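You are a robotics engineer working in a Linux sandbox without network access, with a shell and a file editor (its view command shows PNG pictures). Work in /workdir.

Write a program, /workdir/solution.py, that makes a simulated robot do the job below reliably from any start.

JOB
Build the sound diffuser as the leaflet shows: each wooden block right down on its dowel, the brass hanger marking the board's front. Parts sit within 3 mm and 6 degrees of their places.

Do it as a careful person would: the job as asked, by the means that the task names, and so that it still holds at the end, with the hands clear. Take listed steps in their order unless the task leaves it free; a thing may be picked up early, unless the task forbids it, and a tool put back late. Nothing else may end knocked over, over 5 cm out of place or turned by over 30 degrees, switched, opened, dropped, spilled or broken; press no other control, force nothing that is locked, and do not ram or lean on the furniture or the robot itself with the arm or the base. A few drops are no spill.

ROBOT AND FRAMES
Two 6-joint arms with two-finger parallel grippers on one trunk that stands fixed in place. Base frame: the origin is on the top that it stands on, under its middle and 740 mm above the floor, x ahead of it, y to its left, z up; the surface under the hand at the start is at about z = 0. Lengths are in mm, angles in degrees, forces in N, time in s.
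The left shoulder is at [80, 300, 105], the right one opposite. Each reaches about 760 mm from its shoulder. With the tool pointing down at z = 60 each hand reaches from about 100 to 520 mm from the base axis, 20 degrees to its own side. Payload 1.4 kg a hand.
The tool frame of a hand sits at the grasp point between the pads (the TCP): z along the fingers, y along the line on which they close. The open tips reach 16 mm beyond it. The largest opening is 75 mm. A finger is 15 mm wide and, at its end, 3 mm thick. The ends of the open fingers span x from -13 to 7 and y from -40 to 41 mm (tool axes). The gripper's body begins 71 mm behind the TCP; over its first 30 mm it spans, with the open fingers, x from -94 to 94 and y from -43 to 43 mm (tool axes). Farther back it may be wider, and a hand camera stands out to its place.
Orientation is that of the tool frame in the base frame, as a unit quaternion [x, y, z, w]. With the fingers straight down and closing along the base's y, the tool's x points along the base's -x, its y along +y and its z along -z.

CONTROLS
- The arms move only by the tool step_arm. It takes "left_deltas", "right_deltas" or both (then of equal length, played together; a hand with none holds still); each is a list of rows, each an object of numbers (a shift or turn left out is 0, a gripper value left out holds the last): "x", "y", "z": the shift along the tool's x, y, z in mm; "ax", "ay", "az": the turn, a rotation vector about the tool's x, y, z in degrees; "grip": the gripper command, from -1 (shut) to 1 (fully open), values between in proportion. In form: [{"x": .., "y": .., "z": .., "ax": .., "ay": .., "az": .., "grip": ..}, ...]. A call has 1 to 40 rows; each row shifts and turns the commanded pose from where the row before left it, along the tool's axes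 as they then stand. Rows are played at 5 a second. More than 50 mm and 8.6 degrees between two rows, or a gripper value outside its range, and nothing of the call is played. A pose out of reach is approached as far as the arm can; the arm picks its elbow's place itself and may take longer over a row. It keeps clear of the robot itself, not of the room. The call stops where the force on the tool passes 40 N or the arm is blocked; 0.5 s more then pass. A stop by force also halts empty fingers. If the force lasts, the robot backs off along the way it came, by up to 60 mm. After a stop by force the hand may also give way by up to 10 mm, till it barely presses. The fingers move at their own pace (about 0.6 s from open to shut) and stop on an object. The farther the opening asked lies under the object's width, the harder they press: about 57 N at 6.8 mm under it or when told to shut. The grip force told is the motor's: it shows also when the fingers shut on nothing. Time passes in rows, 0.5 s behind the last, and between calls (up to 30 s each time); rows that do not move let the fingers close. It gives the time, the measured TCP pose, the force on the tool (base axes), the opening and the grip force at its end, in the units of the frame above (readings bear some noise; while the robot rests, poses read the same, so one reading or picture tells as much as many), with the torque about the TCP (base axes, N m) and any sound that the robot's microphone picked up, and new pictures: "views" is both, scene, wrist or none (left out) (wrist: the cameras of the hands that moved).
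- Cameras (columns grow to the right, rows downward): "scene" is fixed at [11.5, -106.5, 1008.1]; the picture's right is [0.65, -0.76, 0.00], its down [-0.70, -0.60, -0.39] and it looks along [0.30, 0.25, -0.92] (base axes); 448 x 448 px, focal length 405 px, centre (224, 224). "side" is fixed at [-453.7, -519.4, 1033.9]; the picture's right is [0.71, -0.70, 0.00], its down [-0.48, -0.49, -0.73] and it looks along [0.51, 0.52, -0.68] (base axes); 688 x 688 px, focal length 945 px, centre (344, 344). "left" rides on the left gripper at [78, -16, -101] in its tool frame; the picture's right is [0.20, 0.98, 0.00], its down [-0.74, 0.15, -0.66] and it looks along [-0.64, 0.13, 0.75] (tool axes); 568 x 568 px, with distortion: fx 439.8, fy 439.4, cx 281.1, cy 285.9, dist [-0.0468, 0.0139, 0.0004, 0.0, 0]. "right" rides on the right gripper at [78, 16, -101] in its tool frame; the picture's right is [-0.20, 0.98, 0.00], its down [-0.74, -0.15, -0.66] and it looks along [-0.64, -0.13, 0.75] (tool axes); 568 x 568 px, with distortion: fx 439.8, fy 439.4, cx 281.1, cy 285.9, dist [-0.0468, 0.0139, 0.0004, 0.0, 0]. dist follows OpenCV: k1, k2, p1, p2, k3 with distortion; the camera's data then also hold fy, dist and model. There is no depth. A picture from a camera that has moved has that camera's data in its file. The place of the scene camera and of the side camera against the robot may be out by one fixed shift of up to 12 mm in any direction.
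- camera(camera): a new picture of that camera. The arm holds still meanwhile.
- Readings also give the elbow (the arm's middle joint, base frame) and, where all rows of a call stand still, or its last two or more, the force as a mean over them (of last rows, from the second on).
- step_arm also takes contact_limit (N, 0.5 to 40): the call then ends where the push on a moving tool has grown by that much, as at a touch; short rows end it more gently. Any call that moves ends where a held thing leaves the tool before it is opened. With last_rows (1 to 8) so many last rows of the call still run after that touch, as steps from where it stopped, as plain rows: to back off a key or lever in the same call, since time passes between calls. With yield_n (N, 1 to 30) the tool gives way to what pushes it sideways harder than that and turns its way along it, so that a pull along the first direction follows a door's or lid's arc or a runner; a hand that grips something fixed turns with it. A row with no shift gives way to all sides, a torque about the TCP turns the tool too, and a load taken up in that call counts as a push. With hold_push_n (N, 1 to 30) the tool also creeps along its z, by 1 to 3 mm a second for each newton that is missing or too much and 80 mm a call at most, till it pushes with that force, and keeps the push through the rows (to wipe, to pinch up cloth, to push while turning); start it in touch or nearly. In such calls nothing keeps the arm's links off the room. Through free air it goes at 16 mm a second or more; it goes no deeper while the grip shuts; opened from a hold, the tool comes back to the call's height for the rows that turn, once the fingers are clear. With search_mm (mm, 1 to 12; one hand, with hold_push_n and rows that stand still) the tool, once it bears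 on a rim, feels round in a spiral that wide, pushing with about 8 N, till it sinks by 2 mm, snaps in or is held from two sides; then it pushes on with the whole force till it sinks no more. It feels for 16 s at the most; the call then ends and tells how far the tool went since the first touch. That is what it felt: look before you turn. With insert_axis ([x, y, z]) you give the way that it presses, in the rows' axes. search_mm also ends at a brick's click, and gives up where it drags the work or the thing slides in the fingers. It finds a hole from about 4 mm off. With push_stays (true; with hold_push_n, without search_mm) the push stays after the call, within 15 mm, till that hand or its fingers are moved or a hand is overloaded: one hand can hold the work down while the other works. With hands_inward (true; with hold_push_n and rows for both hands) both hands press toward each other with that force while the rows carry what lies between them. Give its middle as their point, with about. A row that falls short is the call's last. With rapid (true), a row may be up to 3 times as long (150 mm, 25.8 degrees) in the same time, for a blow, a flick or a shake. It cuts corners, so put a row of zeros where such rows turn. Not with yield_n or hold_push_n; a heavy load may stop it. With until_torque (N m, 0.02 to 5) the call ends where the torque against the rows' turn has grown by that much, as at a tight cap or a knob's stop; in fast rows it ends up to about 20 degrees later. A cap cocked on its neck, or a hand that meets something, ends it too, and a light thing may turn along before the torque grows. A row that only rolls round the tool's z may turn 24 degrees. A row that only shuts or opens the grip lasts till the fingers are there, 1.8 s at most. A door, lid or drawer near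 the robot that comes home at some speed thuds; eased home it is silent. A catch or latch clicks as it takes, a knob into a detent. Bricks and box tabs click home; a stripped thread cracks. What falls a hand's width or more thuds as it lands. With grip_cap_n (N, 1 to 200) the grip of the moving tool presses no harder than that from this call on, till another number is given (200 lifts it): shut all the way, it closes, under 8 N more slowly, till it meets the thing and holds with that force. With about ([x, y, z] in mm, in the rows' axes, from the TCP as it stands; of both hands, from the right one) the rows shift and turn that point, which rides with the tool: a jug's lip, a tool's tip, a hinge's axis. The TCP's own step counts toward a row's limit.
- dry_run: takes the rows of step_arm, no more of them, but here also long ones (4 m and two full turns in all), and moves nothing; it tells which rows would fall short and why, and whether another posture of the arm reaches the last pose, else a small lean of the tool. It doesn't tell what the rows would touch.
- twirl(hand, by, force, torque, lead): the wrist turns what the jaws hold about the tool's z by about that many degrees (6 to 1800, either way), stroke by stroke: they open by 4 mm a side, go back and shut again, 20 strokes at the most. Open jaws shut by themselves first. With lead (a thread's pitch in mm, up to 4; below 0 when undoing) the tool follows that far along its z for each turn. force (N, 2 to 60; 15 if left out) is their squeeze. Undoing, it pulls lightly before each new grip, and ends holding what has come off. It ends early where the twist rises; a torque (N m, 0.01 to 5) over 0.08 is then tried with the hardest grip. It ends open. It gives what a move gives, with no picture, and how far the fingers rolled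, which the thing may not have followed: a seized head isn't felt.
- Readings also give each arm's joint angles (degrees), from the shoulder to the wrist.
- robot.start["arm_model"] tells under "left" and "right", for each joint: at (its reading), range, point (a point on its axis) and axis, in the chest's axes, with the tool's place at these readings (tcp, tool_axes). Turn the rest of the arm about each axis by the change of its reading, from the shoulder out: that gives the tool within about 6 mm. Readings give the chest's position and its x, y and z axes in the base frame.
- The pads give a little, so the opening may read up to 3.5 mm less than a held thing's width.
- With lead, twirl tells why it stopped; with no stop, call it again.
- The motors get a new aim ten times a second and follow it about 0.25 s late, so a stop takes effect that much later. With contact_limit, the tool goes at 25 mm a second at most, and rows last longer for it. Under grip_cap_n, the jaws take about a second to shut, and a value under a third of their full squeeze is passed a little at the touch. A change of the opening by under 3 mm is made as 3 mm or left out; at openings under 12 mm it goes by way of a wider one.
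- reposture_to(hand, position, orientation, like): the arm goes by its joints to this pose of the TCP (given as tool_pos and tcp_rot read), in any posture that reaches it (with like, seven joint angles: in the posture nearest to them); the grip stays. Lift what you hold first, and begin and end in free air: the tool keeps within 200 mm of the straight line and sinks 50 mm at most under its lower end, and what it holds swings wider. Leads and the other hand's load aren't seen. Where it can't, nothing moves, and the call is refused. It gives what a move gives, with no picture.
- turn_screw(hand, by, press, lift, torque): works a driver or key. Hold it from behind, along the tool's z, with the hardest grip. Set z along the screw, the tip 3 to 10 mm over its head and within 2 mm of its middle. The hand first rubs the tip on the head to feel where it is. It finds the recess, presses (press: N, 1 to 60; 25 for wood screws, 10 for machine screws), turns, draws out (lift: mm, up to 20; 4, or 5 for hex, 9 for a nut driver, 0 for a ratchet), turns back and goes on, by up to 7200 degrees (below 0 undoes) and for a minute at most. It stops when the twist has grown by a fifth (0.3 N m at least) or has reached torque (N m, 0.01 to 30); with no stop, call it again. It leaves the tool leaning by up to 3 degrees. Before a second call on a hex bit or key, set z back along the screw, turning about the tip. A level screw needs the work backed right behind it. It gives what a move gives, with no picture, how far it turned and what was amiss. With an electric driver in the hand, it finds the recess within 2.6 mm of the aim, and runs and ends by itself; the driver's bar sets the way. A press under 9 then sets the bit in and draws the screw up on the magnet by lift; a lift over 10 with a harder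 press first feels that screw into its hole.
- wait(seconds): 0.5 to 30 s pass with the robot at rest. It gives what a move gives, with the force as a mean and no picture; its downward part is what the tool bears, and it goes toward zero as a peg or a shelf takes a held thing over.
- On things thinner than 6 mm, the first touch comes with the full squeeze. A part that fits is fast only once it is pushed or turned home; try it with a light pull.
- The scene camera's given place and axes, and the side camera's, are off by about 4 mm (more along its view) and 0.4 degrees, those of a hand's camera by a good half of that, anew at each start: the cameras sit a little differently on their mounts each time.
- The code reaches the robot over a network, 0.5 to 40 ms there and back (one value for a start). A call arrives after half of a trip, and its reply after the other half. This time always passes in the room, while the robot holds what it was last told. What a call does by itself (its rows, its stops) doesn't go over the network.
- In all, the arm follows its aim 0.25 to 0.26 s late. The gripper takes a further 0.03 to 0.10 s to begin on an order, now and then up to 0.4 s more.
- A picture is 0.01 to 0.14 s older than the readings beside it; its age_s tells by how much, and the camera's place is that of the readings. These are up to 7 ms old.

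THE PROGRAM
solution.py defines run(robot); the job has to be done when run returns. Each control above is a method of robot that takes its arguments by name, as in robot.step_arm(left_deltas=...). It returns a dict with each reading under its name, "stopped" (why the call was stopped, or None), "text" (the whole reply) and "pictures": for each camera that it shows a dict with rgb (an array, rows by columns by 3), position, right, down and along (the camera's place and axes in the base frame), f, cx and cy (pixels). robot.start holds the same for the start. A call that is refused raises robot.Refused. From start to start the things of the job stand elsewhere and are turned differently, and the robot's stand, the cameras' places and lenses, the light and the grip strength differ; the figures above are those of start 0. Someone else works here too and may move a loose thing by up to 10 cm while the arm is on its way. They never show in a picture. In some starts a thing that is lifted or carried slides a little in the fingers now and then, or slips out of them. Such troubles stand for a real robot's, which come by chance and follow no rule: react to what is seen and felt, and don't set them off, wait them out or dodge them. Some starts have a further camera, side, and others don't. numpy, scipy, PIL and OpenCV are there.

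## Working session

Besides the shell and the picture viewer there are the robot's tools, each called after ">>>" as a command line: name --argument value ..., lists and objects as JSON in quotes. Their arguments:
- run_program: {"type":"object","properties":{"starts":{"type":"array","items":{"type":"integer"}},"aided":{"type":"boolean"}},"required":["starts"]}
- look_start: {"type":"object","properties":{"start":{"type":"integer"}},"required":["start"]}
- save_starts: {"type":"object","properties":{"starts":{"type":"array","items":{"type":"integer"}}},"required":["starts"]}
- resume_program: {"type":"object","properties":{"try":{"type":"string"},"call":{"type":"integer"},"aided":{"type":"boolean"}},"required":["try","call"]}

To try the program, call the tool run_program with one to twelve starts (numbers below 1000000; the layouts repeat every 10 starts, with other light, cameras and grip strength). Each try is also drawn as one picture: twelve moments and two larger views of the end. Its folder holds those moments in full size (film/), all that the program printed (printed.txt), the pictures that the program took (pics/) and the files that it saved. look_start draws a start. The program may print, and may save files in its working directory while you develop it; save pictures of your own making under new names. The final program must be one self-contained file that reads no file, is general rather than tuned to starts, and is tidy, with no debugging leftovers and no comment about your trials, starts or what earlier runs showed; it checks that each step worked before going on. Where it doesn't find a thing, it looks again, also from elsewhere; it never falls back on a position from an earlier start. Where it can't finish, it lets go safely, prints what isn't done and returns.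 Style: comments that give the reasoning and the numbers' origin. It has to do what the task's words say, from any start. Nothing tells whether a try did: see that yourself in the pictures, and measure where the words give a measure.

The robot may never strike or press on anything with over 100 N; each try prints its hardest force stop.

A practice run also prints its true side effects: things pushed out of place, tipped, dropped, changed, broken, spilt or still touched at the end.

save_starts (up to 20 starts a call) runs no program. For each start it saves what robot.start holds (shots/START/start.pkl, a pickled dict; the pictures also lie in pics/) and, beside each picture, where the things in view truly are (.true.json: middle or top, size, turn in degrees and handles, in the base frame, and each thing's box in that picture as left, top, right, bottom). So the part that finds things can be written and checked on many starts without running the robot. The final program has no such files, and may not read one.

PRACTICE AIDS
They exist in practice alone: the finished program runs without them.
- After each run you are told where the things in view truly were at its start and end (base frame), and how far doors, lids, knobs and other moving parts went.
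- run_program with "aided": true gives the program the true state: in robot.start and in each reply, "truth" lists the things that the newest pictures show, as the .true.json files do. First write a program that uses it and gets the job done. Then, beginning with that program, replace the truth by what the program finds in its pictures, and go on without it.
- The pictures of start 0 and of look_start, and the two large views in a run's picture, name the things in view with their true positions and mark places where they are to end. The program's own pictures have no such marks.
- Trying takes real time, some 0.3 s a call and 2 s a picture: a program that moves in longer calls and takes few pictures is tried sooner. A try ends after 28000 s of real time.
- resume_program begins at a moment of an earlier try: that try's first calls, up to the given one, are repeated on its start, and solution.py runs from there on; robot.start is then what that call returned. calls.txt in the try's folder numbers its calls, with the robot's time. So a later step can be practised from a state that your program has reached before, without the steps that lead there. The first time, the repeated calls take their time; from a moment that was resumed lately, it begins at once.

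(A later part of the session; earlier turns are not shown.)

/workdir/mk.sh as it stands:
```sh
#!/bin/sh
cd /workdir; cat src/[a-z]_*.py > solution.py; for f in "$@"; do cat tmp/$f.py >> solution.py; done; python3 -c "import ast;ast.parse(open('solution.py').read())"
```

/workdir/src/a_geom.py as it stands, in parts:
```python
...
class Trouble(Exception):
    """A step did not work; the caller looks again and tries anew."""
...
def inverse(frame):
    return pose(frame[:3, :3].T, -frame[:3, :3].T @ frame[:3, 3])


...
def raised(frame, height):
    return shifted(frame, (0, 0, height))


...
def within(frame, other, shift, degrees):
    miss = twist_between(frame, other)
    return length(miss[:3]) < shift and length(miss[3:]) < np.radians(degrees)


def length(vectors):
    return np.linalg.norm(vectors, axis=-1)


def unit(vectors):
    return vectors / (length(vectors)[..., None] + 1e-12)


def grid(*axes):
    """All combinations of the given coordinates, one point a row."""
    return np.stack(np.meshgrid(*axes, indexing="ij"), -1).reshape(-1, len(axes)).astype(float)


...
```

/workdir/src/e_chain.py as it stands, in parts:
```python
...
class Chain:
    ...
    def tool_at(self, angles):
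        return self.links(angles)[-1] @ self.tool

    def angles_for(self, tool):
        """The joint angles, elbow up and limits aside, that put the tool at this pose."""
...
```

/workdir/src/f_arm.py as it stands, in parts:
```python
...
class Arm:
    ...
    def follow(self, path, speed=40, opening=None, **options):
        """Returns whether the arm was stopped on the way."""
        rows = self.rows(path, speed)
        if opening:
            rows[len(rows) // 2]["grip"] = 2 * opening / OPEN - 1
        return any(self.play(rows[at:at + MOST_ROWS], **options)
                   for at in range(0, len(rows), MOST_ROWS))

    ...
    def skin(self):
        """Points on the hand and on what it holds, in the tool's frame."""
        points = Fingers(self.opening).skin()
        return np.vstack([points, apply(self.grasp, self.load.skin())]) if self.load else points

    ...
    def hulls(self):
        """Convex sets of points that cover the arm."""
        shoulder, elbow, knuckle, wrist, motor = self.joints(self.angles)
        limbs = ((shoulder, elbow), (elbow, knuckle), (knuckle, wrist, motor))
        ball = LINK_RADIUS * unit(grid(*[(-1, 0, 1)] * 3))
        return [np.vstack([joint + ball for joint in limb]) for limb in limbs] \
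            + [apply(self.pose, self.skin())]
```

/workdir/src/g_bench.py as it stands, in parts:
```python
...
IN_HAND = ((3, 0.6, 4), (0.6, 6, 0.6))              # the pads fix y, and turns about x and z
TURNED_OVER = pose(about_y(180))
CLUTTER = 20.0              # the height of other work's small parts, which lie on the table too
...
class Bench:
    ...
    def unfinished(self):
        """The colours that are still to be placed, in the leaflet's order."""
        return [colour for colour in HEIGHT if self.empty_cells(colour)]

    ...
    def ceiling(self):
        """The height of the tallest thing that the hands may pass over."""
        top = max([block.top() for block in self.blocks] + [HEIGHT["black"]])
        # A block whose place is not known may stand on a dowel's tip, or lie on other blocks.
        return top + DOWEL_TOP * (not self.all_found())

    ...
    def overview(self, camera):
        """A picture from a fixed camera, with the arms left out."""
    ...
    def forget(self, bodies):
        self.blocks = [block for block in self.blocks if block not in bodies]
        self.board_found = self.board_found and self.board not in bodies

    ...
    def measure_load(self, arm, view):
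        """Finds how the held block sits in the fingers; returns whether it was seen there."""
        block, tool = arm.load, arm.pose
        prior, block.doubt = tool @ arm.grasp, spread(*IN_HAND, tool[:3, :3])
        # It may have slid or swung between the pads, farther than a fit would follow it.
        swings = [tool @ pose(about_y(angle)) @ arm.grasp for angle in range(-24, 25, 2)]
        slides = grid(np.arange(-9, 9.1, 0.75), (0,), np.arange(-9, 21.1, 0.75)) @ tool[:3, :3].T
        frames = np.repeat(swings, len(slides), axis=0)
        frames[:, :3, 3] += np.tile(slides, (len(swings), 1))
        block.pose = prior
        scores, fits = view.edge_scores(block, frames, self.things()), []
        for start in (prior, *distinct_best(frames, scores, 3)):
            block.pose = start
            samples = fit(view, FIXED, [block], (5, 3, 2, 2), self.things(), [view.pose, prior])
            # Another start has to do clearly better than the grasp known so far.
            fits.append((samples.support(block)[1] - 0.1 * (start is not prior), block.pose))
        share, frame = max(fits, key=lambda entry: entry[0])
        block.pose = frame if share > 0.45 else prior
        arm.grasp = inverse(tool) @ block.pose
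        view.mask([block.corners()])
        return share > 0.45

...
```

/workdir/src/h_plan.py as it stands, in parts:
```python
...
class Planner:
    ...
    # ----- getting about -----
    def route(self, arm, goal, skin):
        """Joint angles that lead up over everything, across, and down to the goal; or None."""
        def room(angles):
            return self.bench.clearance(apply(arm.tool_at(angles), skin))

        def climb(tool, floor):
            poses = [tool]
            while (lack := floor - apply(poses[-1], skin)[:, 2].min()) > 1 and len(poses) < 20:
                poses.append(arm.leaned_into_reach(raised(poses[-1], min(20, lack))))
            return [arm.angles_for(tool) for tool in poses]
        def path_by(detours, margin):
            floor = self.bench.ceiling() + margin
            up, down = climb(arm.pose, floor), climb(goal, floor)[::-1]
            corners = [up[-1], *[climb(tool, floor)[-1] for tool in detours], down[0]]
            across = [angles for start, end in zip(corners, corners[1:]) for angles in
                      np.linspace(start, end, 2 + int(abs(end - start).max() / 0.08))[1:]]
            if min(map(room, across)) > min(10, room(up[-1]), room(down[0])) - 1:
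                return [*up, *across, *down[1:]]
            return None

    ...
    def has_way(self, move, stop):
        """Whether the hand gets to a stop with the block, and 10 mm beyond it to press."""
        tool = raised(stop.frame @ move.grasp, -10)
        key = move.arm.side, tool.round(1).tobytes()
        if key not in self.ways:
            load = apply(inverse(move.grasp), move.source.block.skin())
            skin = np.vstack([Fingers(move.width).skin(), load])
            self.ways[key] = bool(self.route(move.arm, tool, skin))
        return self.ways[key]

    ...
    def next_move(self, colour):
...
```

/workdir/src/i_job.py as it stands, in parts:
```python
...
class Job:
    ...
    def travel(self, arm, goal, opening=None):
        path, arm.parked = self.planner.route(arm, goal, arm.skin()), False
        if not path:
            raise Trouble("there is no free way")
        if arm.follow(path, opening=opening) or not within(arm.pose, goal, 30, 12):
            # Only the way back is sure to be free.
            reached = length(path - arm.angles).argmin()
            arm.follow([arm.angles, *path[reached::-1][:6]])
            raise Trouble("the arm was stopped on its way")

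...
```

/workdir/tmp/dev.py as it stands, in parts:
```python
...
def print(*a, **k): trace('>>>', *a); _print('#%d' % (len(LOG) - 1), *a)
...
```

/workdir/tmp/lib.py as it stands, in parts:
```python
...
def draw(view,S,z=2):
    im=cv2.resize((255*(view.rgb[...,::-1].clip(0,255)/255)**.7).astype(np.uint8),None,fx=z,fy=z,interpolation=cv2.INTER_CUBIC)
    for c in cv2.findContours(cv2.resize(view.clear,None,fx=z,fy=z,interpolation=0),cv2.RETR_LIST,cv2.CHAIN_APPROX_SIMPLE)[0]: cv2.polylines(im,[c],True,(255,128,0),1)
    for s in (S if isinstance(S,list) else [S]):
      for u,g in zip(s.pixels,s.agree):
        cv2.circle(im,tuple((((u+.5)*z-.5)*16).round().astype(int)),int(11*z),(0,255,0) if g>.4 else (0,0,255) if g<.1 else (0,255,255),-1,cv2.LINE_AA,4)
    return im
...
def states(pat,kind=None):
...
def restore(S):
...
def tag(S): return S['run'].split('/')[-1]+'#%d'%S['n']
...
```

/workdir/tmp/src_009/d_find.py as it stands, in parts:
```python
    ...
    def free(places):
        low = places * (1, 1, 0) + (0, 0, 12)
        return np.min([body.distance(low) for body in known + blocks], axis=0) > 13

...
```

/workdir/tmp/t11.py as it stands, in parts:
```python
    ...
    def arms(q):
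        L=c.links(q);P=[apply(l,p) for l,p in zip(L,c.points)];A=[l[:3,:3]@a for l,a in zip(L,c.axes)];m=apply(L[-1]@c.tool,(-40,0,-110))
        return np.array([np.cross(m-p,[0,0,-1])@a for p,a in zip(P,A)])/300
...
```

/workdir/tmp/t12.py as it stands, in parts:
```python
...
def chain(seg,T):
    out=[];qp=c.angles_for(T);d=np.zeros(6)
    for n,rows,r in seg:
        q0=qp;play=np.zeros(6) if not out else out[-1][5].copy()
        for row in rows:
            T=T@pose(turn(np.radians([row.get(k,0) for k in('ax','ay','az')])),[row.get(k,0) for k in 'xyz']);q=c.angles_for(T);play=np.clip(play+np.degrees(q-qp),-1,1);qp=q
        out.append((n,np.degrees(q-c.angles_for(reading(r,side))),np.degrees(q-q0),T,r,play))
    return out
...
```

View /workdir/runs/016_start103/look140.jpg

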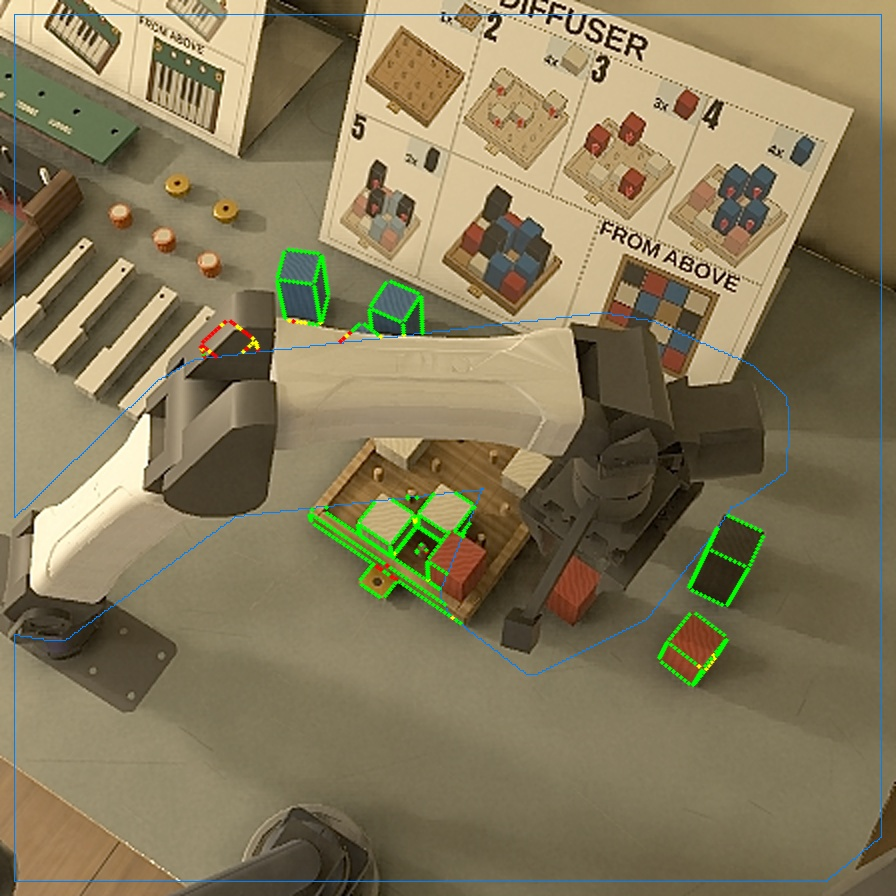

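```bash
cd /workdir; cat src/b_shapes.py src/e_chain.py
```

```text
# --------------------------------------------------------------------------------------
# Shapes.  A body has a pose, boxes (low and high corner) that hide and obstruct, and
# edges: rows of point, direction and kind (a step in colour, or a drawn line).
# --------------------------------------------------------------------------------------
STEP, LINE = 0, 1
SAMPLE_GAP = 4.0            # between the points on an edge


def segment(start, end, kind=STEP):
    """Points along an edge, leaving out 2 mm at each end, where other edges disturb."""
    start, end = np.asarray(start, float), np.asarray(end, float)
    span, direction = length(end - start) - 4, unit(end - start)
    count = max(1, round(span / SAMPLE_GAP))
    along = 2 + (np.arange(count) + 0.5) * span / count
    return np.c_[start + along[:, None] * direction, np.tile(direction, (count, 1)),
                 np.full(count, kind)]


def box_edges(low, high, eye, radius=0.0):
    """The edges of a box that face the eye, where they appear if eased by radius."""
    corners, edges = np.array([low, high], float), []
    for k, (a, b) in itertools.product(range(3), itertools.product((0, 1), repeat=2)):
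        i, j = (k + 1) % 3, (k + 2) % 3
        start, outward = corners[0].copy(), np.zeros(3)
        start[i], start[j] = corners[a, i], corners[b, j]
        outward[i], outward[j] = 2 * a - 1, 2 * b - 1
        end = start.copy()
        end[k] = corners[1, k]
        faces_seen = np.sum(outward * (eye - start) > 0)
        if faces_seen == 0:
            continue
        crest = unit(outward)
        if faces_seen == 1:     # an outline lies where the sight line grazes the rounding
            crest = unit(np.cross(end - start, eye - start))
            crest *= np.sign(crest @ outward)
        inset = radius * (crest - outward)
        edges.append(segment(start + inset, end + inset))
    return edges


def cell_middle(cell, z=0.0):
    return np.array([(1.5 - cell[0]) * PITCH, (1.5 - cell[1]) * PITCH, z])


class Body:
    base = None             # the body that this one rides on, if any
    doubt = FIXED           # how far a fit may move it
    colour = None           # set where it is that of a block

    def __init__(self, frame, boxes=()):
        self.pose, self.boxes = frame, [np.array(box, float) for box in boxes]

    def corners(self):
        return apply(self.pose, np.vstack([grid(*box.T) for box in self.boxes]))

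    def top(self):
        return self.corners()[:, 2].max()

    def bottom(self):
        return self.corners()[:, 2].min()

    def hides(self, eye, points, inset):
        """Which points lie behind this body, shrunk by inset, as seen from the eye."""
        local = inverse(self.pose)
        eye = apply(local, eye)
        rays = apply(local, points) - eye + 1e-9
        hidden = np.zeros(len(points), bool)
        for low, high in self.boxes:
            first, second = (low + inset - eye) / rays, (high - inset - eye) / rays
            enter, leave = np.minimum(first, second).max(1), np.maximum(first, second).min(1)
            hidden |= (enter < leave) & (leave > 0) & (enter < 1 - 1.5 / length(rays))
        return hidden

    def distance(self, points):
        """From each point to the body; below zero inside it."""
        local, nearest = apply(inverse(self.pose), points), np.inf
        for low, high in self.boxes:
            beyond = np.maximum(low - local, local - high)
            gap = length(np.maximum(beyond, 0)) + np.minimum(beyond.max(-1), 0)
            nearest = np.minimum(nearest, gap)
        return nearest


class Post(Body):
    """A round part of the robot that stands on the table."""

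    def __init__(self, place, radius, height):
        self.radius, self.height = radius, height
        super().__init__(pose(position=(*place, 0)))

    def distance(self, points):
        local = points - self.pose[:3, 3]
        return np.maximum(length(local[..., :2]) - self.radius, local[..., 2] - self.height)


class Plate(Body):
    """The plate under an arm's foot."""
    colour = "black"

    def __init__(self, place):
        super().__init__(pose(position=(*place, 0)), [((-36, -104, 0), (36, 104, 20))])


class Block(Body):
    """Its frame is at its middle, with z along it and the hole at the low end."""

    def __init__(self, colour, frame):
        self.colour, self.height = colour, HEIGHT[colour]
        self.half = np.array([SIDE, SIDE, self.height]) / 2
        self.cell = self.quarter = None     # where it sits on the board, and how it is turned
        self.hole_known = False             # till an end is seen, the hole may be at either
        super().__init__(frame, [(-self.half, self.half)])

    def edges(self, eye):
        return np.vstack(box_edges(-self.half, self.half, eye, EASED))

    def inside(self):
        """Points that any picture shows in the block's colour, in its own frame."""
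        return grid(*[(-0.7 * half, 0, 0.7 * half) for half in self.half])

    def on_table(self):
        """Whether it rests flat on the table: four corners are down."""
        return np.sort(self.corners()[:, 2])[3] < 3

    def upright(self):
        return self.on_table() and self.pose[2, 2] > 0.9

    def levelled(self):
        """The block as it comes to rest when it is let go on its lowest edge."""
        axis, corner = abs(self.pose[2, :3]).argmax(), min(self.corners(), key=lambda at: at[2])
        fall = turn(np.cross(self.pose[:3, axis] * np.sign(self.pose[2, axis]), UP))
        middle = corner + fall @ (self.pose[:3, 3] - corner)
        return Block(self.colour, pose(fall @ self.pose[:3, :3], (*middle[:2], self.half[axis])))

    def ends(self):
        """The middle and the outward normal of its top and of its foot."""
        normals = [self.pose[:3, 2], -self.pose[:3, 2]]
        return [(self.pose[:3, 3] + normal * self.height / 2, normal) for normal in normals]

    def skin(self):
        """Points on its sides, in its own frame, for collision checks."""
        points = grid(*[np.linspace(-half, half, 2 + int(half / 6)) for half in self.half])
        return points[abs(points[:, :2]).max(1) == SIDE / 2]


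class Board(Body):
    """Its frame is on the table under its middle, with x away from the hanger."""

    def __init__(self, frame):
        self.plan = {}      # cell: colour; cells without a dowel are left out
        out, inner = BOARD_OUTER, BOARD_INNER
        super().__init__(frame, [
            ((-out, -out, BOARD_FOOT), (out, out, FLOOR)),
            ((-out, -out, FLOOR), (-inner, out, RIM)), ((inner, -out, FLOOR), (out, out, RIM)),
            ((-out, -out, FLOOR), (out, -inner, RIM)), ((-out, inner, FLOOR), (out, out, RIM))])

    def seat(self, cell):
        """The pose of the block that sits right down in this cell."""
        return self.pose @ pose(position=cell_middle(cell, FLOOR + HEIGHT[self.plan[cell]] / 2))

    def edges(self, eye):
        out, inner = BOARD_OUTER, BOARD_INNER
        edges = box_edges((-out, -out, BOARD_FOOT), (out, out, RIM), eye)
        for at, z, kind in ((-inner, RIM, STEP), (inner, RIM, STEP), (-PITCH, FLOOR, LINE),
                            (0, FLOOR, LINE), (PITCH, FLOOR, LINE)):
            edges += [segment((at, -inner, z), (at, inner, z), kind),
                      segment((-inner, at, z), (inner, at, z), kind)]
        hanger = [(-out, -HANGER_HALF, HANGER_Z), (-HANGER_END, -HANGER_HALF, HANGER_Z),
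                  (-HANGER_END, HANGER_HALF, HANGER_Z), (-out, HANGER_HALF, HANGER_Z)]
        edges += [segment(*pair) for pair in zip(hanger, hanger[1:])]
        for cell in self.plan:
            foot, top = cell_middle(cell, FLOOR), cell_middle(cell, DOWEL_TOP)
            away = unit((foot - eye) * (1, 1, 0))
            across = np.array([-away[1], away[0], 0])
            for flank in (-DOWEL_RADIUS * across, DOWEL_RADIUS * across):
                edges.append(segment(foot + flank, top + flank - (0, 0, 1.5)))
            edges.append(np.r_[top + DOWEL_TIP_RADIUS * away, across, STEP][None])
        return np.vstack(edges)


class Leaflet(Body):
    """Its frame is at the middle of the plan, with x up the sheet and z out of it."""
    SCALE = PANEL_HALF / BOARD_OUTER

    def __init__(self, frame):
        super().__init__(frame, [SHEET])

    def edges(self, eye):
        lines = [(at * PITCH, BOARD_INNER) for at in (-1, 0, 1)] \
            + [(at * BOARD_OUTER, BOARD_OUTER) for at in (-1, 1)]
        edges = []
        for at, half in self.SCALE * np.array(lines):
            edges += [segment((at, -half, 0), (at, half, 0)),
                      segment((-half, at, 0), (half, at, 0))]
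        return np.vstack(edges)


class Fingers(Body):
    """The fingers' outline in the tool frame, fitted to both hand cameras' pictures."""
    # (x, distance out from the pad, z)
    PAD_EDGE = ((4.0, 0, 15.5), (-5.0, 0, 15.2), (-17.3, 0, 1.2), (-35.0, 0, -25.1))
    BACK_EDGE = ((6.9, 2.0, 15.1), (7.9, 6.4, -14.0), (9.3, 15.5, -39.9))
    # Sections from the tip to the carriage: z, least x, most x, thickness.
    SECTIONS = ((15.5, -5, 6.5, 3), (1, -17.5, 7.5, 4.5), (-14, -28, 8, 7), (-28, -40, 9, 13),
                (-40, -52, 10, 21), (-48, -66, 11, 36), (-55, -94, 12, 46))

    def __init__(self, opening):
        self.opening = opening
        super().__init__(np.eye(4))

    def both(self, points):
        points = np.array(points, float) + (0, self.opening / 2, 0)
        return points * (1, -1, 1), points

    def edges(self, eye):
        return np.vstack([segment(*pair) for chain in (self.PAD_EDGE, self.BACK_EDGE)
                          for points in self.both(chain) for pair in zip(points, points[1:])])

    def hulls(self):
        """Convex pieces that cover what the hand's own camera sees of the hand."""
        rings = [grid((low, high), (0, thick), (z,)) for z, low, high, thick in self.SECTIONS]
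        pieces = [piece for pair in zip(rings, rings[1:-1])
                  for piece in self.both(np.vstack(pair))]
        rail = grid((-70, 14), (-90, 90), (-67, -75))
        return pieces + [rail, *self.both(grid((-30, 14), (0, 46), (-48, -70)))]

    def skin(self):
        """Points on the sides and the underside of the hand, for collision checks."""
        sections, rings = np.array(self.SECTIONS, float), []
        for z in np.linspace(15.5, -55, 17):
            low, high, thick = (np.interp(-z, -sections[:, 0], sections[:, k]) for k in (1, 2, 3))
            rings.append(grid(np.linspace(low, high, 2 + int((high - low) / 9)), (0, thick), (z,)))
        rail = grid(np.linspace(-94, 14, 10), np.linspace(-65, 65, 11), (-58,))
        top = grid((-94, -40, 14), (-65, 0, 65), (-100,))
        camera = grid(np.linspace(30, 98, 5), np.linspace(-36, 36, 5), (-82, -125))
        wrist = grid((-40, 0, 40), (-40, 0, 40), (-125, -150, -175, -200))
        return np.vstack([*self.both(np.vstack(rings)), rail, top, camera, wrist])


# --------------------------------------------------------------------------------------
# An arm's geometry
# --------------------------------------------------------------------------------------
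def angle_about(axis, start, end):
    """The turn about a unit axis that takes start's direction to end's."""
    across = start[[1, 2, 0]] * end[[2, 0, 1]] - start[[2, 0, 1]] * end[[1, 2, 0]]
    return np.arctan2(axis @ across, start @ end - (axis @ start) * (axis @ end))


class Chain:
    """Six joints: a swivel, three parallel hinges, and two whose axes meet at the wrist.

    Angles are radians from the posture that the robot's model describes.
    """

    def __init__(self, start, side):
        model = {key: np.array(value, float) for key, value in start["arm_model"][side].items()}
        real = length(model["axis"]) > 0.5      # the model lists a seventh joint without an axis
        chest = pose(squared_up(np.transpose(start["chest axes"])), start["chest position"])
        self.limits = np.radians(model["range"] - model["at"][:, None])[real].T
        self.points = apply(chest, model["point"][real])
        self.axes = unit(model["axis"][real] @ chest[:3, :3].T)
        self.tool = chest @ pose(squared_up(model["tool_axes"].T), model["tcp"])
        offset = self.axes[4] @ (self.points[5] - self.points[4])
        self.wrist = self.points[4] + offset * self.axes[4]
        # A nearly straight elbow follows its command badly, so keep it bent by 25 degrees.
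        upper, fore = np.diff(self.points[1:4], axis=0)
        self.limits[0, 2] = np.radians(25) - angle_about(self.axes[2], upper, fore)
        # Near its limits the fifth joint lines the sixth up with the fourth; stay well short.
        self.limits[:, 4] *= 0.75

    def hinge(self, index, angle):
        rotation = turn(self.axes[index] * angle)
        return pose(rotation, self.points[index] - rotation @ self.points[index])

    def links(self, angles):
        """How each link has moved from the model's posture."""
        return list(itertools.accumulate(map(self.hinge, range(6), angles), np.matmul))

    def tool_at(self, angles):
        return self.links(angles)[-1] @ self.tool

    def angles_for(self, tool):
        """The joint angles, elbow up and limits aside, that put the tool at this pose."""
        (base, shoulder, elbow, knuckle), (up, normal, _, _, tilt_axis, roll_axis) = \
            self.points[:4], self.axes
        motion = tool @ inverse(self.tool)
        swivel = angle_about(up, self.wrist - base, apply(motion, self.wrist) - base)
        motion = self.hinge(0, -swivel) @ motion
        pointing = motion[:3, :3] @ roll_axis
        pitch = angle_about(normal, roll_axis, pointing)
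        hand = turn(normal * pitch)
        tilt = angle_about(tilt_axis, roll_axis, pointing @ hand)
        roll = angle_about(roll_axis, tilt_axis,
                           motion[:3, :3] @ tilt_axis @ hand @ turn(tilt_axis * tilt))
        span = apply(motion, self.wrist) + hand @ (knuckle - self.wrist) - shoulder
        upper, fore = elbow - shoulder, knuckle - elbow
        cosine = (span @ span - upper @ upper - fore @ fore) / (2 * length(upper) * length(fore))
        bend = np.arccos(np.clip(cosine, -1, 1)) - angle_about(normal, upper, fore)
        lift = angle_about(normal, upper + turn(normal * bend) @ fore, span)
        return np.array([swivel, lift, bend, pitch - lift - bend, tilt, roll])
```

```bash
cd /workdir; python3 - <<'E'
import re
def sub(f,a,b):
    s=open(f).read(); assert s.count(a)==1,(f,a,s.count(a)); open(f,'w').write(s.replace(a,b))
sub('src/h_plan.py','''    def route(self, arm, goal, skin):
''','''    def route(self, arm, goal, skin, laden=False):
''')
sub('src/h_plan.py','''            floor = self.bench.ceiling() + margin
''','''            floor = self.bench.ceiling() + margin + SLIDE * laden
''')
sub('src/h_plan.py','''bool(self.route(move.arm, tool, skin))''','''bool(self.route(move.arm, tool, skin, laden=True))''')
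sub('src/g_bench.py','''TURNED_OVER =''','''SLIDE = 27.0                # a block may slide down by three quarters of the deepest grasp
TURNED_OVER =''')
sub('src/g_bench.py','''grid(np.arange(-9, 9.1, 0.75), (0,), np.arange(-9, 21.1, 0.75)) @ tool[:3, :3].T
''','''grid(np.arange(-9, 9.1, 0.75), (0,), np.arange(-9, SLIDE, 0.75)) @ tool[:3, :3].T
''')
sub('src/i_job.py','''        path, arm.parked = self.planner.route(arm, goal, arm.skin()), False
        if not path:
            raise Trouble("there is no free way")
        if arm.follow(path, opening=opening) or not within(arm.pose, goal, 30, 12):
            # Only the way back is sure to be free.
            reached = length(path - arm.angles).argmin()
            arm.follow([arm.angles, *path[reached::-1][:6]])
''','''        path, arm.parked = self.planner.route(arm, goal, arm.skin(), bool(arm.load)), False
        if not path:
            raise Trouble("there is no free way")
        stopped = arm.follow(path, opening=opening)
        # Friction leaves the hand up to 10 mm and 2 degrees off; more means it has caught.
        if stopped or not within(arm.pose, goal, 18, 4.5):
            # Only the way back is sure to be free.  Unless stopped, the command has run ahead.
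            reached = length(path - arm.angles).argmin()
            ahead = [arm.angles] if stopped else path[:reached:-1]
            arm.follow([*ahead, *path[reached::-1][:6]])
''')
sub('src/f_arm.py','''        limbs = ((shoulder, elbow), (elbow, knuckle), (knuckle, wrist, motor))
''','''        jut = 35 * unit(np.cross(elbow - shoulder, knuckle - elbow))    # the elbow's motor
        limbs = ((shoulder, elbow), (elbow - jut, elbow + jut), (elbow, knuckle),
                 (knuckle, wrist, motor))
''')
E
sed -n 60,80p tmp/lib.py; cat tmp/mont.py; cat > tmp/t62.py <<'E'
from lib import *
import random
S=[s for s in states('016_start10[0-4]','check')]
random.seed(1); pick=[s for s in S if s['run'].endswith('103') and s['n']==140]+random.sample(S,8)
ims=[]
for s in pick:
    b=restore(s)[0]
    v=b.overview('scene'); ims.append(draw(v,[],1))
cv2.imwrite('tmp/a.png',np.vstack([np.hstack(ims[i:i+3]) for i in (0,3,6)]))
E
rm -f tmp/a.png; OMP_NUM_THREADS=1 python3 tmp/t62.py
```

```text
        if S['load'] is not None: arm.load=b.blocks.pop(S['load'])
    return b,arm,anchor
def deg(t): return t*[1,1,1,57.3,57.3,57.3]
def tag(S): return S['run'].split('/')[-1]+'#%d'%S['n']
def with_bare(b,A,k):
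    for C in [s for s in A[:k] if s['kind']=='check'][-8:]:
        c,_,_=restore(C);c.overview('scene');b.times_bare+=c.times_bare;b.times_seen+=c.times_seen
def yaw_of(frame):
    return np.degrees(np.arctan2(frame[1, 0], frame[0, 0]))


import cv2, numpy as np, sys
def mont(ims, cols):
    h=max(i.shape[0] for i in ims); w=max(i.shape[1] for i in ims)
    rows=(len(ims)+cols-1)//cols
    M=np.zeros((rows*h,cols*w,3),np.uint8)
    for k,i in enumerate(ims):
        M[k//cols*h:k//cols*h+i.shape[0],k%cols*w:k%cols*w+i.shape[1]]=i
    return M
```

View /workdir/tmp/a.png

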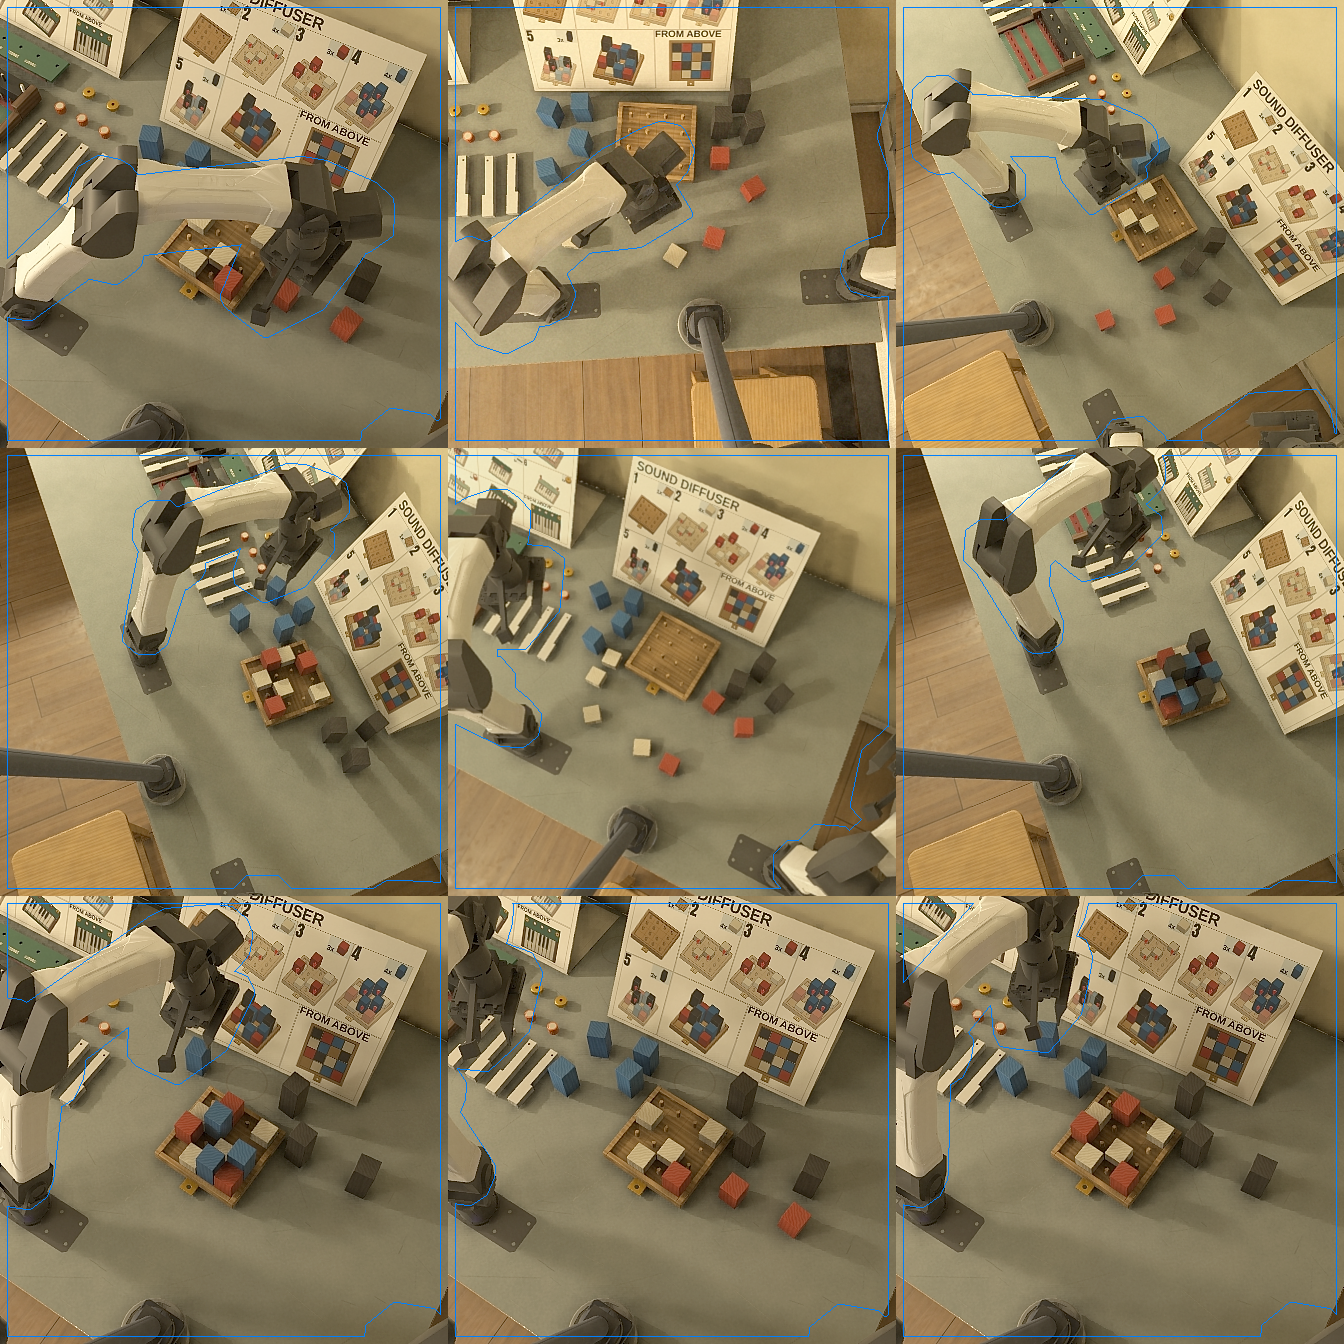

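```bash
cd /workdir; python3 - <<'E'
def sub(f,a,b):
    s=open(f).read(); assert s.count(a)==1,(f,a,s.count(a)); open(f,'w').write(s.replace(a,b))
sub('src/f_arm.py','''        jut = 35 * unit(np.cross(elbow - shoulder, knuckle - elbow))    # the elbow's motor
        limbs = ((shoulder, elbow), (elbow - jut, elbow + jut), (elbow, knuckle),
                 (knuckle, wrist, motor))
''','''        # The forearm is cranked: it sets out from 55 mm above the elbow's axis.
        upper, fore = elbow - shoulder, unit(knuckle - elbow)
        crank = elbow + 55 * unit(upper - (upper @ fore) * fore)
        limbs = ((shoulder, elbow), (elbow, crank, knuckle), (knuckle, wrist, motor))
''')
E
rm -f tmp/a.png; OMP_NUM_THREADS=1 python3 tmp/t62.py
```

```text
(no output)
```

View /workdir/tmp/a.png

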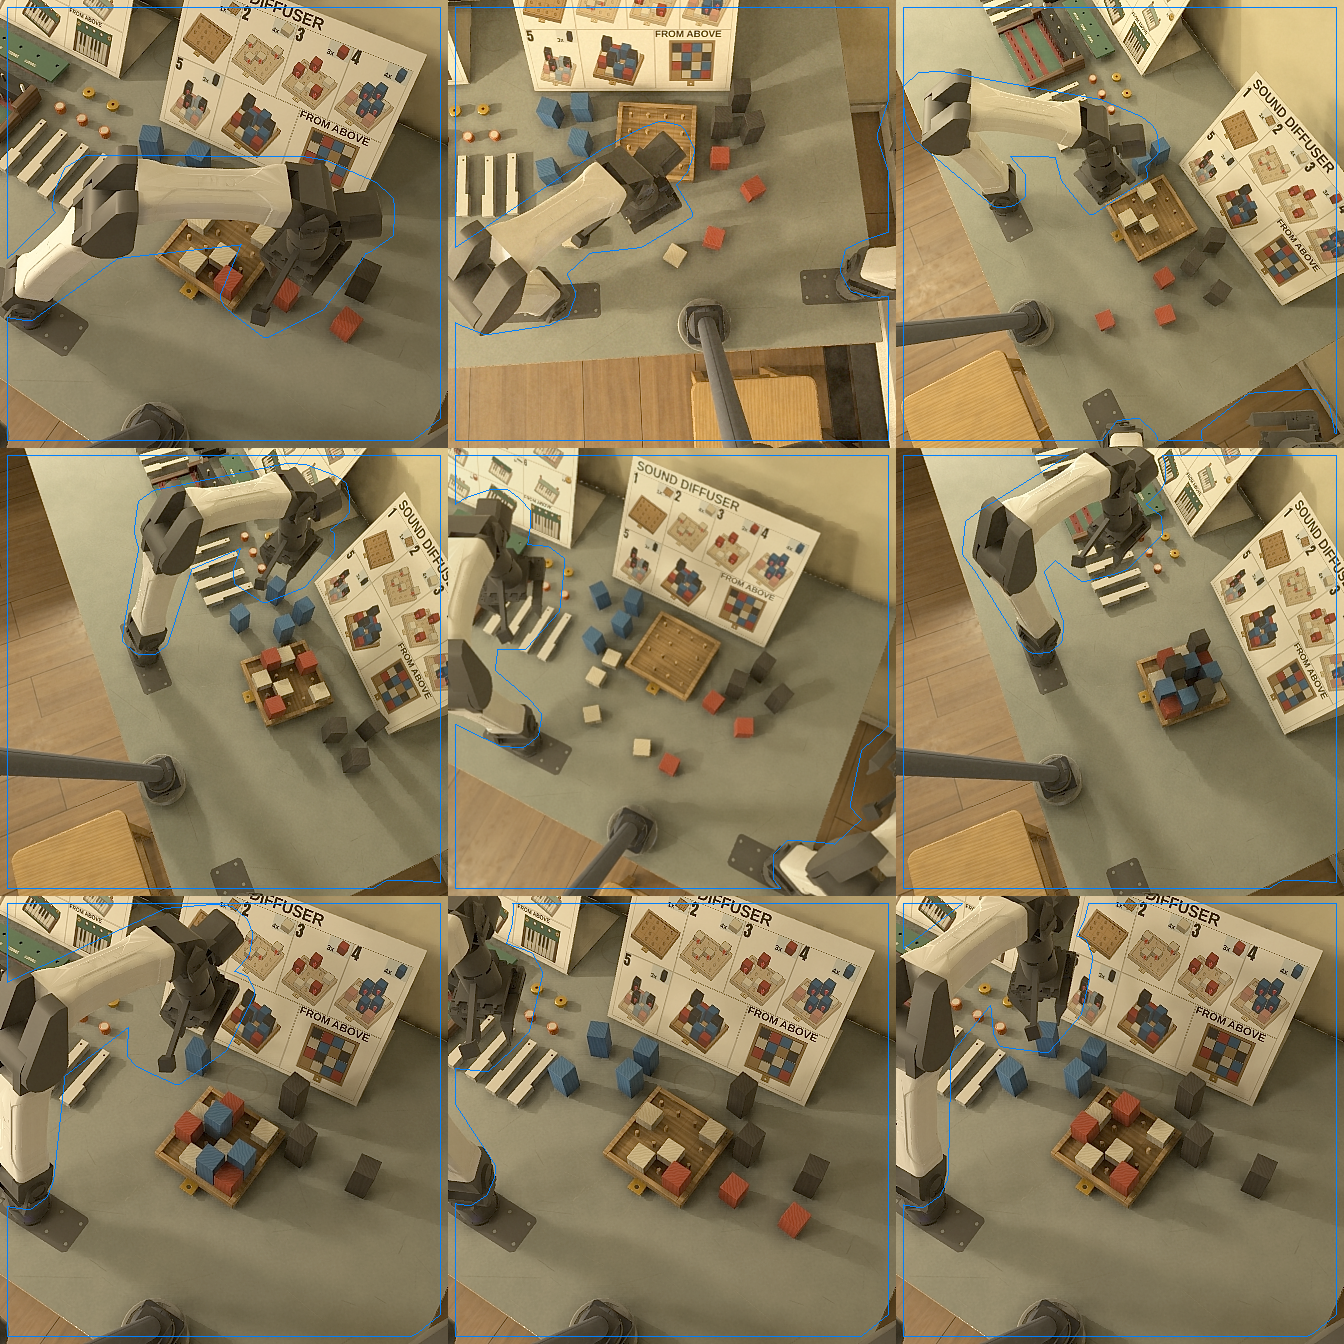

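```bash
cd /workdir; cat > tmp/t63.py <<'E'
from lib import *
import sys
A=[s for s in states(sys.argv[1],'plan')]
for s in A:
    b=restore(s)[0]
    if b.unfinished()[0] not in('blue','black'): continue
    b.times_bare=b.times_seen=np.ones((448,448))*5
    b.arms[0].parked=b.arms[1].parked=True
    p=Planner(b)
    try: m=p.next_move(b.unfinished()[0])
    except Trouble as t: print(tag(s),t); continue
    arm=m.arm; src=m.source.frame@m.grasp
    arm.reading=arm.chain.tool_at(arm.angles_for(src)); arm.opening=34; arm.load=m.source.block; arm.grasp=inverse(m.grasp); b.forget([arm.load])
    out=[]
    for laden in(False,True):
        path=p.route(arm,raised(m.target.frame@m.grasp,m.target.lift+6),arm.skin(),laden)
        if not path: out.append(None); continue
        lo,hi=arm.chain.limits; P=np.array(path)
        T=[arm.tool_at(a) for a in path]
        out.append('z%.0f slack %s lean %.0f'%(max(t[2,3] for t in T), np.degrees(np.minimum(P-lo,hi-P).min(0)).round()[[2,3]], max(np.degrees(np.arccos(-t[2,2])) for t in T)))
    print(tag(s),arm.load.colour,arm.side,m.target.cell,'lean %.0f'%np.degrees(np.arccos(-src[2,2])),out,flush=True)
E
(OMP_NUM_THREADS=1 python3 tmp/t63.py '016_start10[0-4]' > tmp/o1.txt 2>&1 &  OMP_NUM_THREADS=1 python3 tmp/t63.py '016_start10[5-9]' > tmp/o2.txt 2>&1; wait); cat tmp/o1.txt tmp/o2.txt | grep -v "^$" | awk '/black/ || /None/' | cut -c1-170
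```

```text
016_start100#298 black left (1, 3) lean 24 ['z186 slack [2. 8.] lean 25', 'z212 slack [2. 8.] lean 30']
016_start100#323 black left (0, 0) lean 42 ['z190 slack [4. 6.] lean 42', 'z218 slack [-21.   5.] lean 43']
016_start100#354 black left (2, 1) lean 42 ['z240 slack [-25.   8.] lean 42', 'z257 slack [-25.   5.] lean 42']
016_start101#288 black right (1, 3) lean 32 ['z199 slack [7. 8.] lean 34', 'z211 slack [7. 8.] lean 35']
016_start101#322 black left (0, 0) lean 32 ['z215 slack [-1. 10.] lean 38', 'z240 slack [-1. 10.] lean 42']
016_start101#355 black right (2, 1) lean 42 ['z216 slack [20. 30.] lean 42', 'z245 slack [ 7. 21.] lean 42']
016_start102#302 black left (1, 3) lean 24 ['z184 slack [-0.  9.] lean 29', 'z212 slack [2. 7.] lean 33']
016_start102#330 black left (0, 0) lean 42 ['z227 slack [-25.   9.] lean 42', 'z247 slack [-25.   7.] lean 42']
016_start102#363 black left (2, 1) lean 42 ['z236 slack [-25.  10.] lean 42', 'z255 slack [-25.   8.] lean 42']
016_start103#312 black left (1, 3) lean 24 ['z185 slack [6. 9.] lean 30', 'z212 slack [4. 6.] lean 30']
016_start103#339 black left (0, 0) lean 24 ['z218 slack [ 2. 12.] lean 33', 'z242 slack [-1.  6.] lean 37']
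016_start103#373 black right (2, 1) lean 32 ['z220 slack [ 5. 14.] lean 32', 'z245 slack [ 2. 13.] lean 36']
016_start104#335 black left (0, 0) lean 24 ['z174 slack [3. 8.] lean 28', 'z203 slack [-2.  6.] lean 30']
016_start104#367 black right (1, 3) lean 24 ['z203 slack [17.  7.] lean 24', 'z230 slack [15.  7.] lean 28']
016_start104#396 black right (2, 1) lean 32 ['z227 slack [6. 9.] lean 36', 'z240 slack [2. 8.] lean 36']
016_start105#351 black right (1, 3) lean 24 ['z190 slack [12.  7.] lean 25', 'z215 slack [12.  7.] lean 29']
016_start105#381 black left (0, 0) lean 32 ['z218 slack [-25.   3.] lean 33', 'z240 slack [-25.   3.] lean 36']
016_start105#421 black right (2, 1) lean 32 ['z203 slack [7. 8.] lean 37', 'z230 slack [6. 8.] lean 37']
016_start106#348 black right (1, 3) lean 16 ['z185 slack [23.  9.] lean 16', 'z211 slack [19.  7.] lean 19']
016_start106#373 black left (0, 0) lean 24 ['z192 slack [37.  8.] lean 24', 'z219 slack [32.  6.] lean 26']
016_start106#407 black right (2, 1) lean 24 ['z202 slack [15.  8.] lean 26', 'z230 slack [12.  8.] lean 29']
016_start107#303 black left (0, 0) lean 24 ['z195 slack [ 3. 10.] lean 30', 'z222 slack [3. 8.] lean 35']
016_start107#335 black right (1, 3) lean 32 ['z205 slack [ 7. 10.] lean 37', 'z233 slack [ 3. 10.] lean 37']
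016_start107#365 black left (2, 1) lean 42 ['z240 slack [-25.  10.] lean 42', 'z258 slack [-25.   7.] lean 42']
016_start108#347 black right (1, 3) lean 16 ['z183 slack [17.  7.] lean 17', 'z211 slack [16.  7.] lean 21']
016_start108#374 black right (2, 1) lean 24 ['z203 slack [15.  8.] lean 26', 'z231 slack [13.  7.] lean 29']
016_start108#408 black right (0, 0) lean 42 ['z212 slack [-1. 13.] lean 43', 'z240 slack [-5. 13.] lean 45']
016_start109#294 black left (1, 3) lean 24 ['z185 slack [3. 9.] lean 29', 'z212 slack [3. 8.] lean 33']
016_start109#323 black left (0, 0) lean 42 ['z223 slack [-3.  6.] lean 47', 'z220 slack [-3.  6.] lean 47']
016_start109#351 black right (2, 1) lean 42 ['z210 slack [1. 8.] lean 42', 'z239 slack [-4.  8.] lean 46']
016_start109#365 black right (2, 1) lean 42 ['z210 slack [2. 8.] lean 42', 'z239 slack [-4.  9.] lean 46']
```

```bash
cd /workdir; ./mk.sh dev; awk 'length>100' src/*.py
```

```text
(no output)
```

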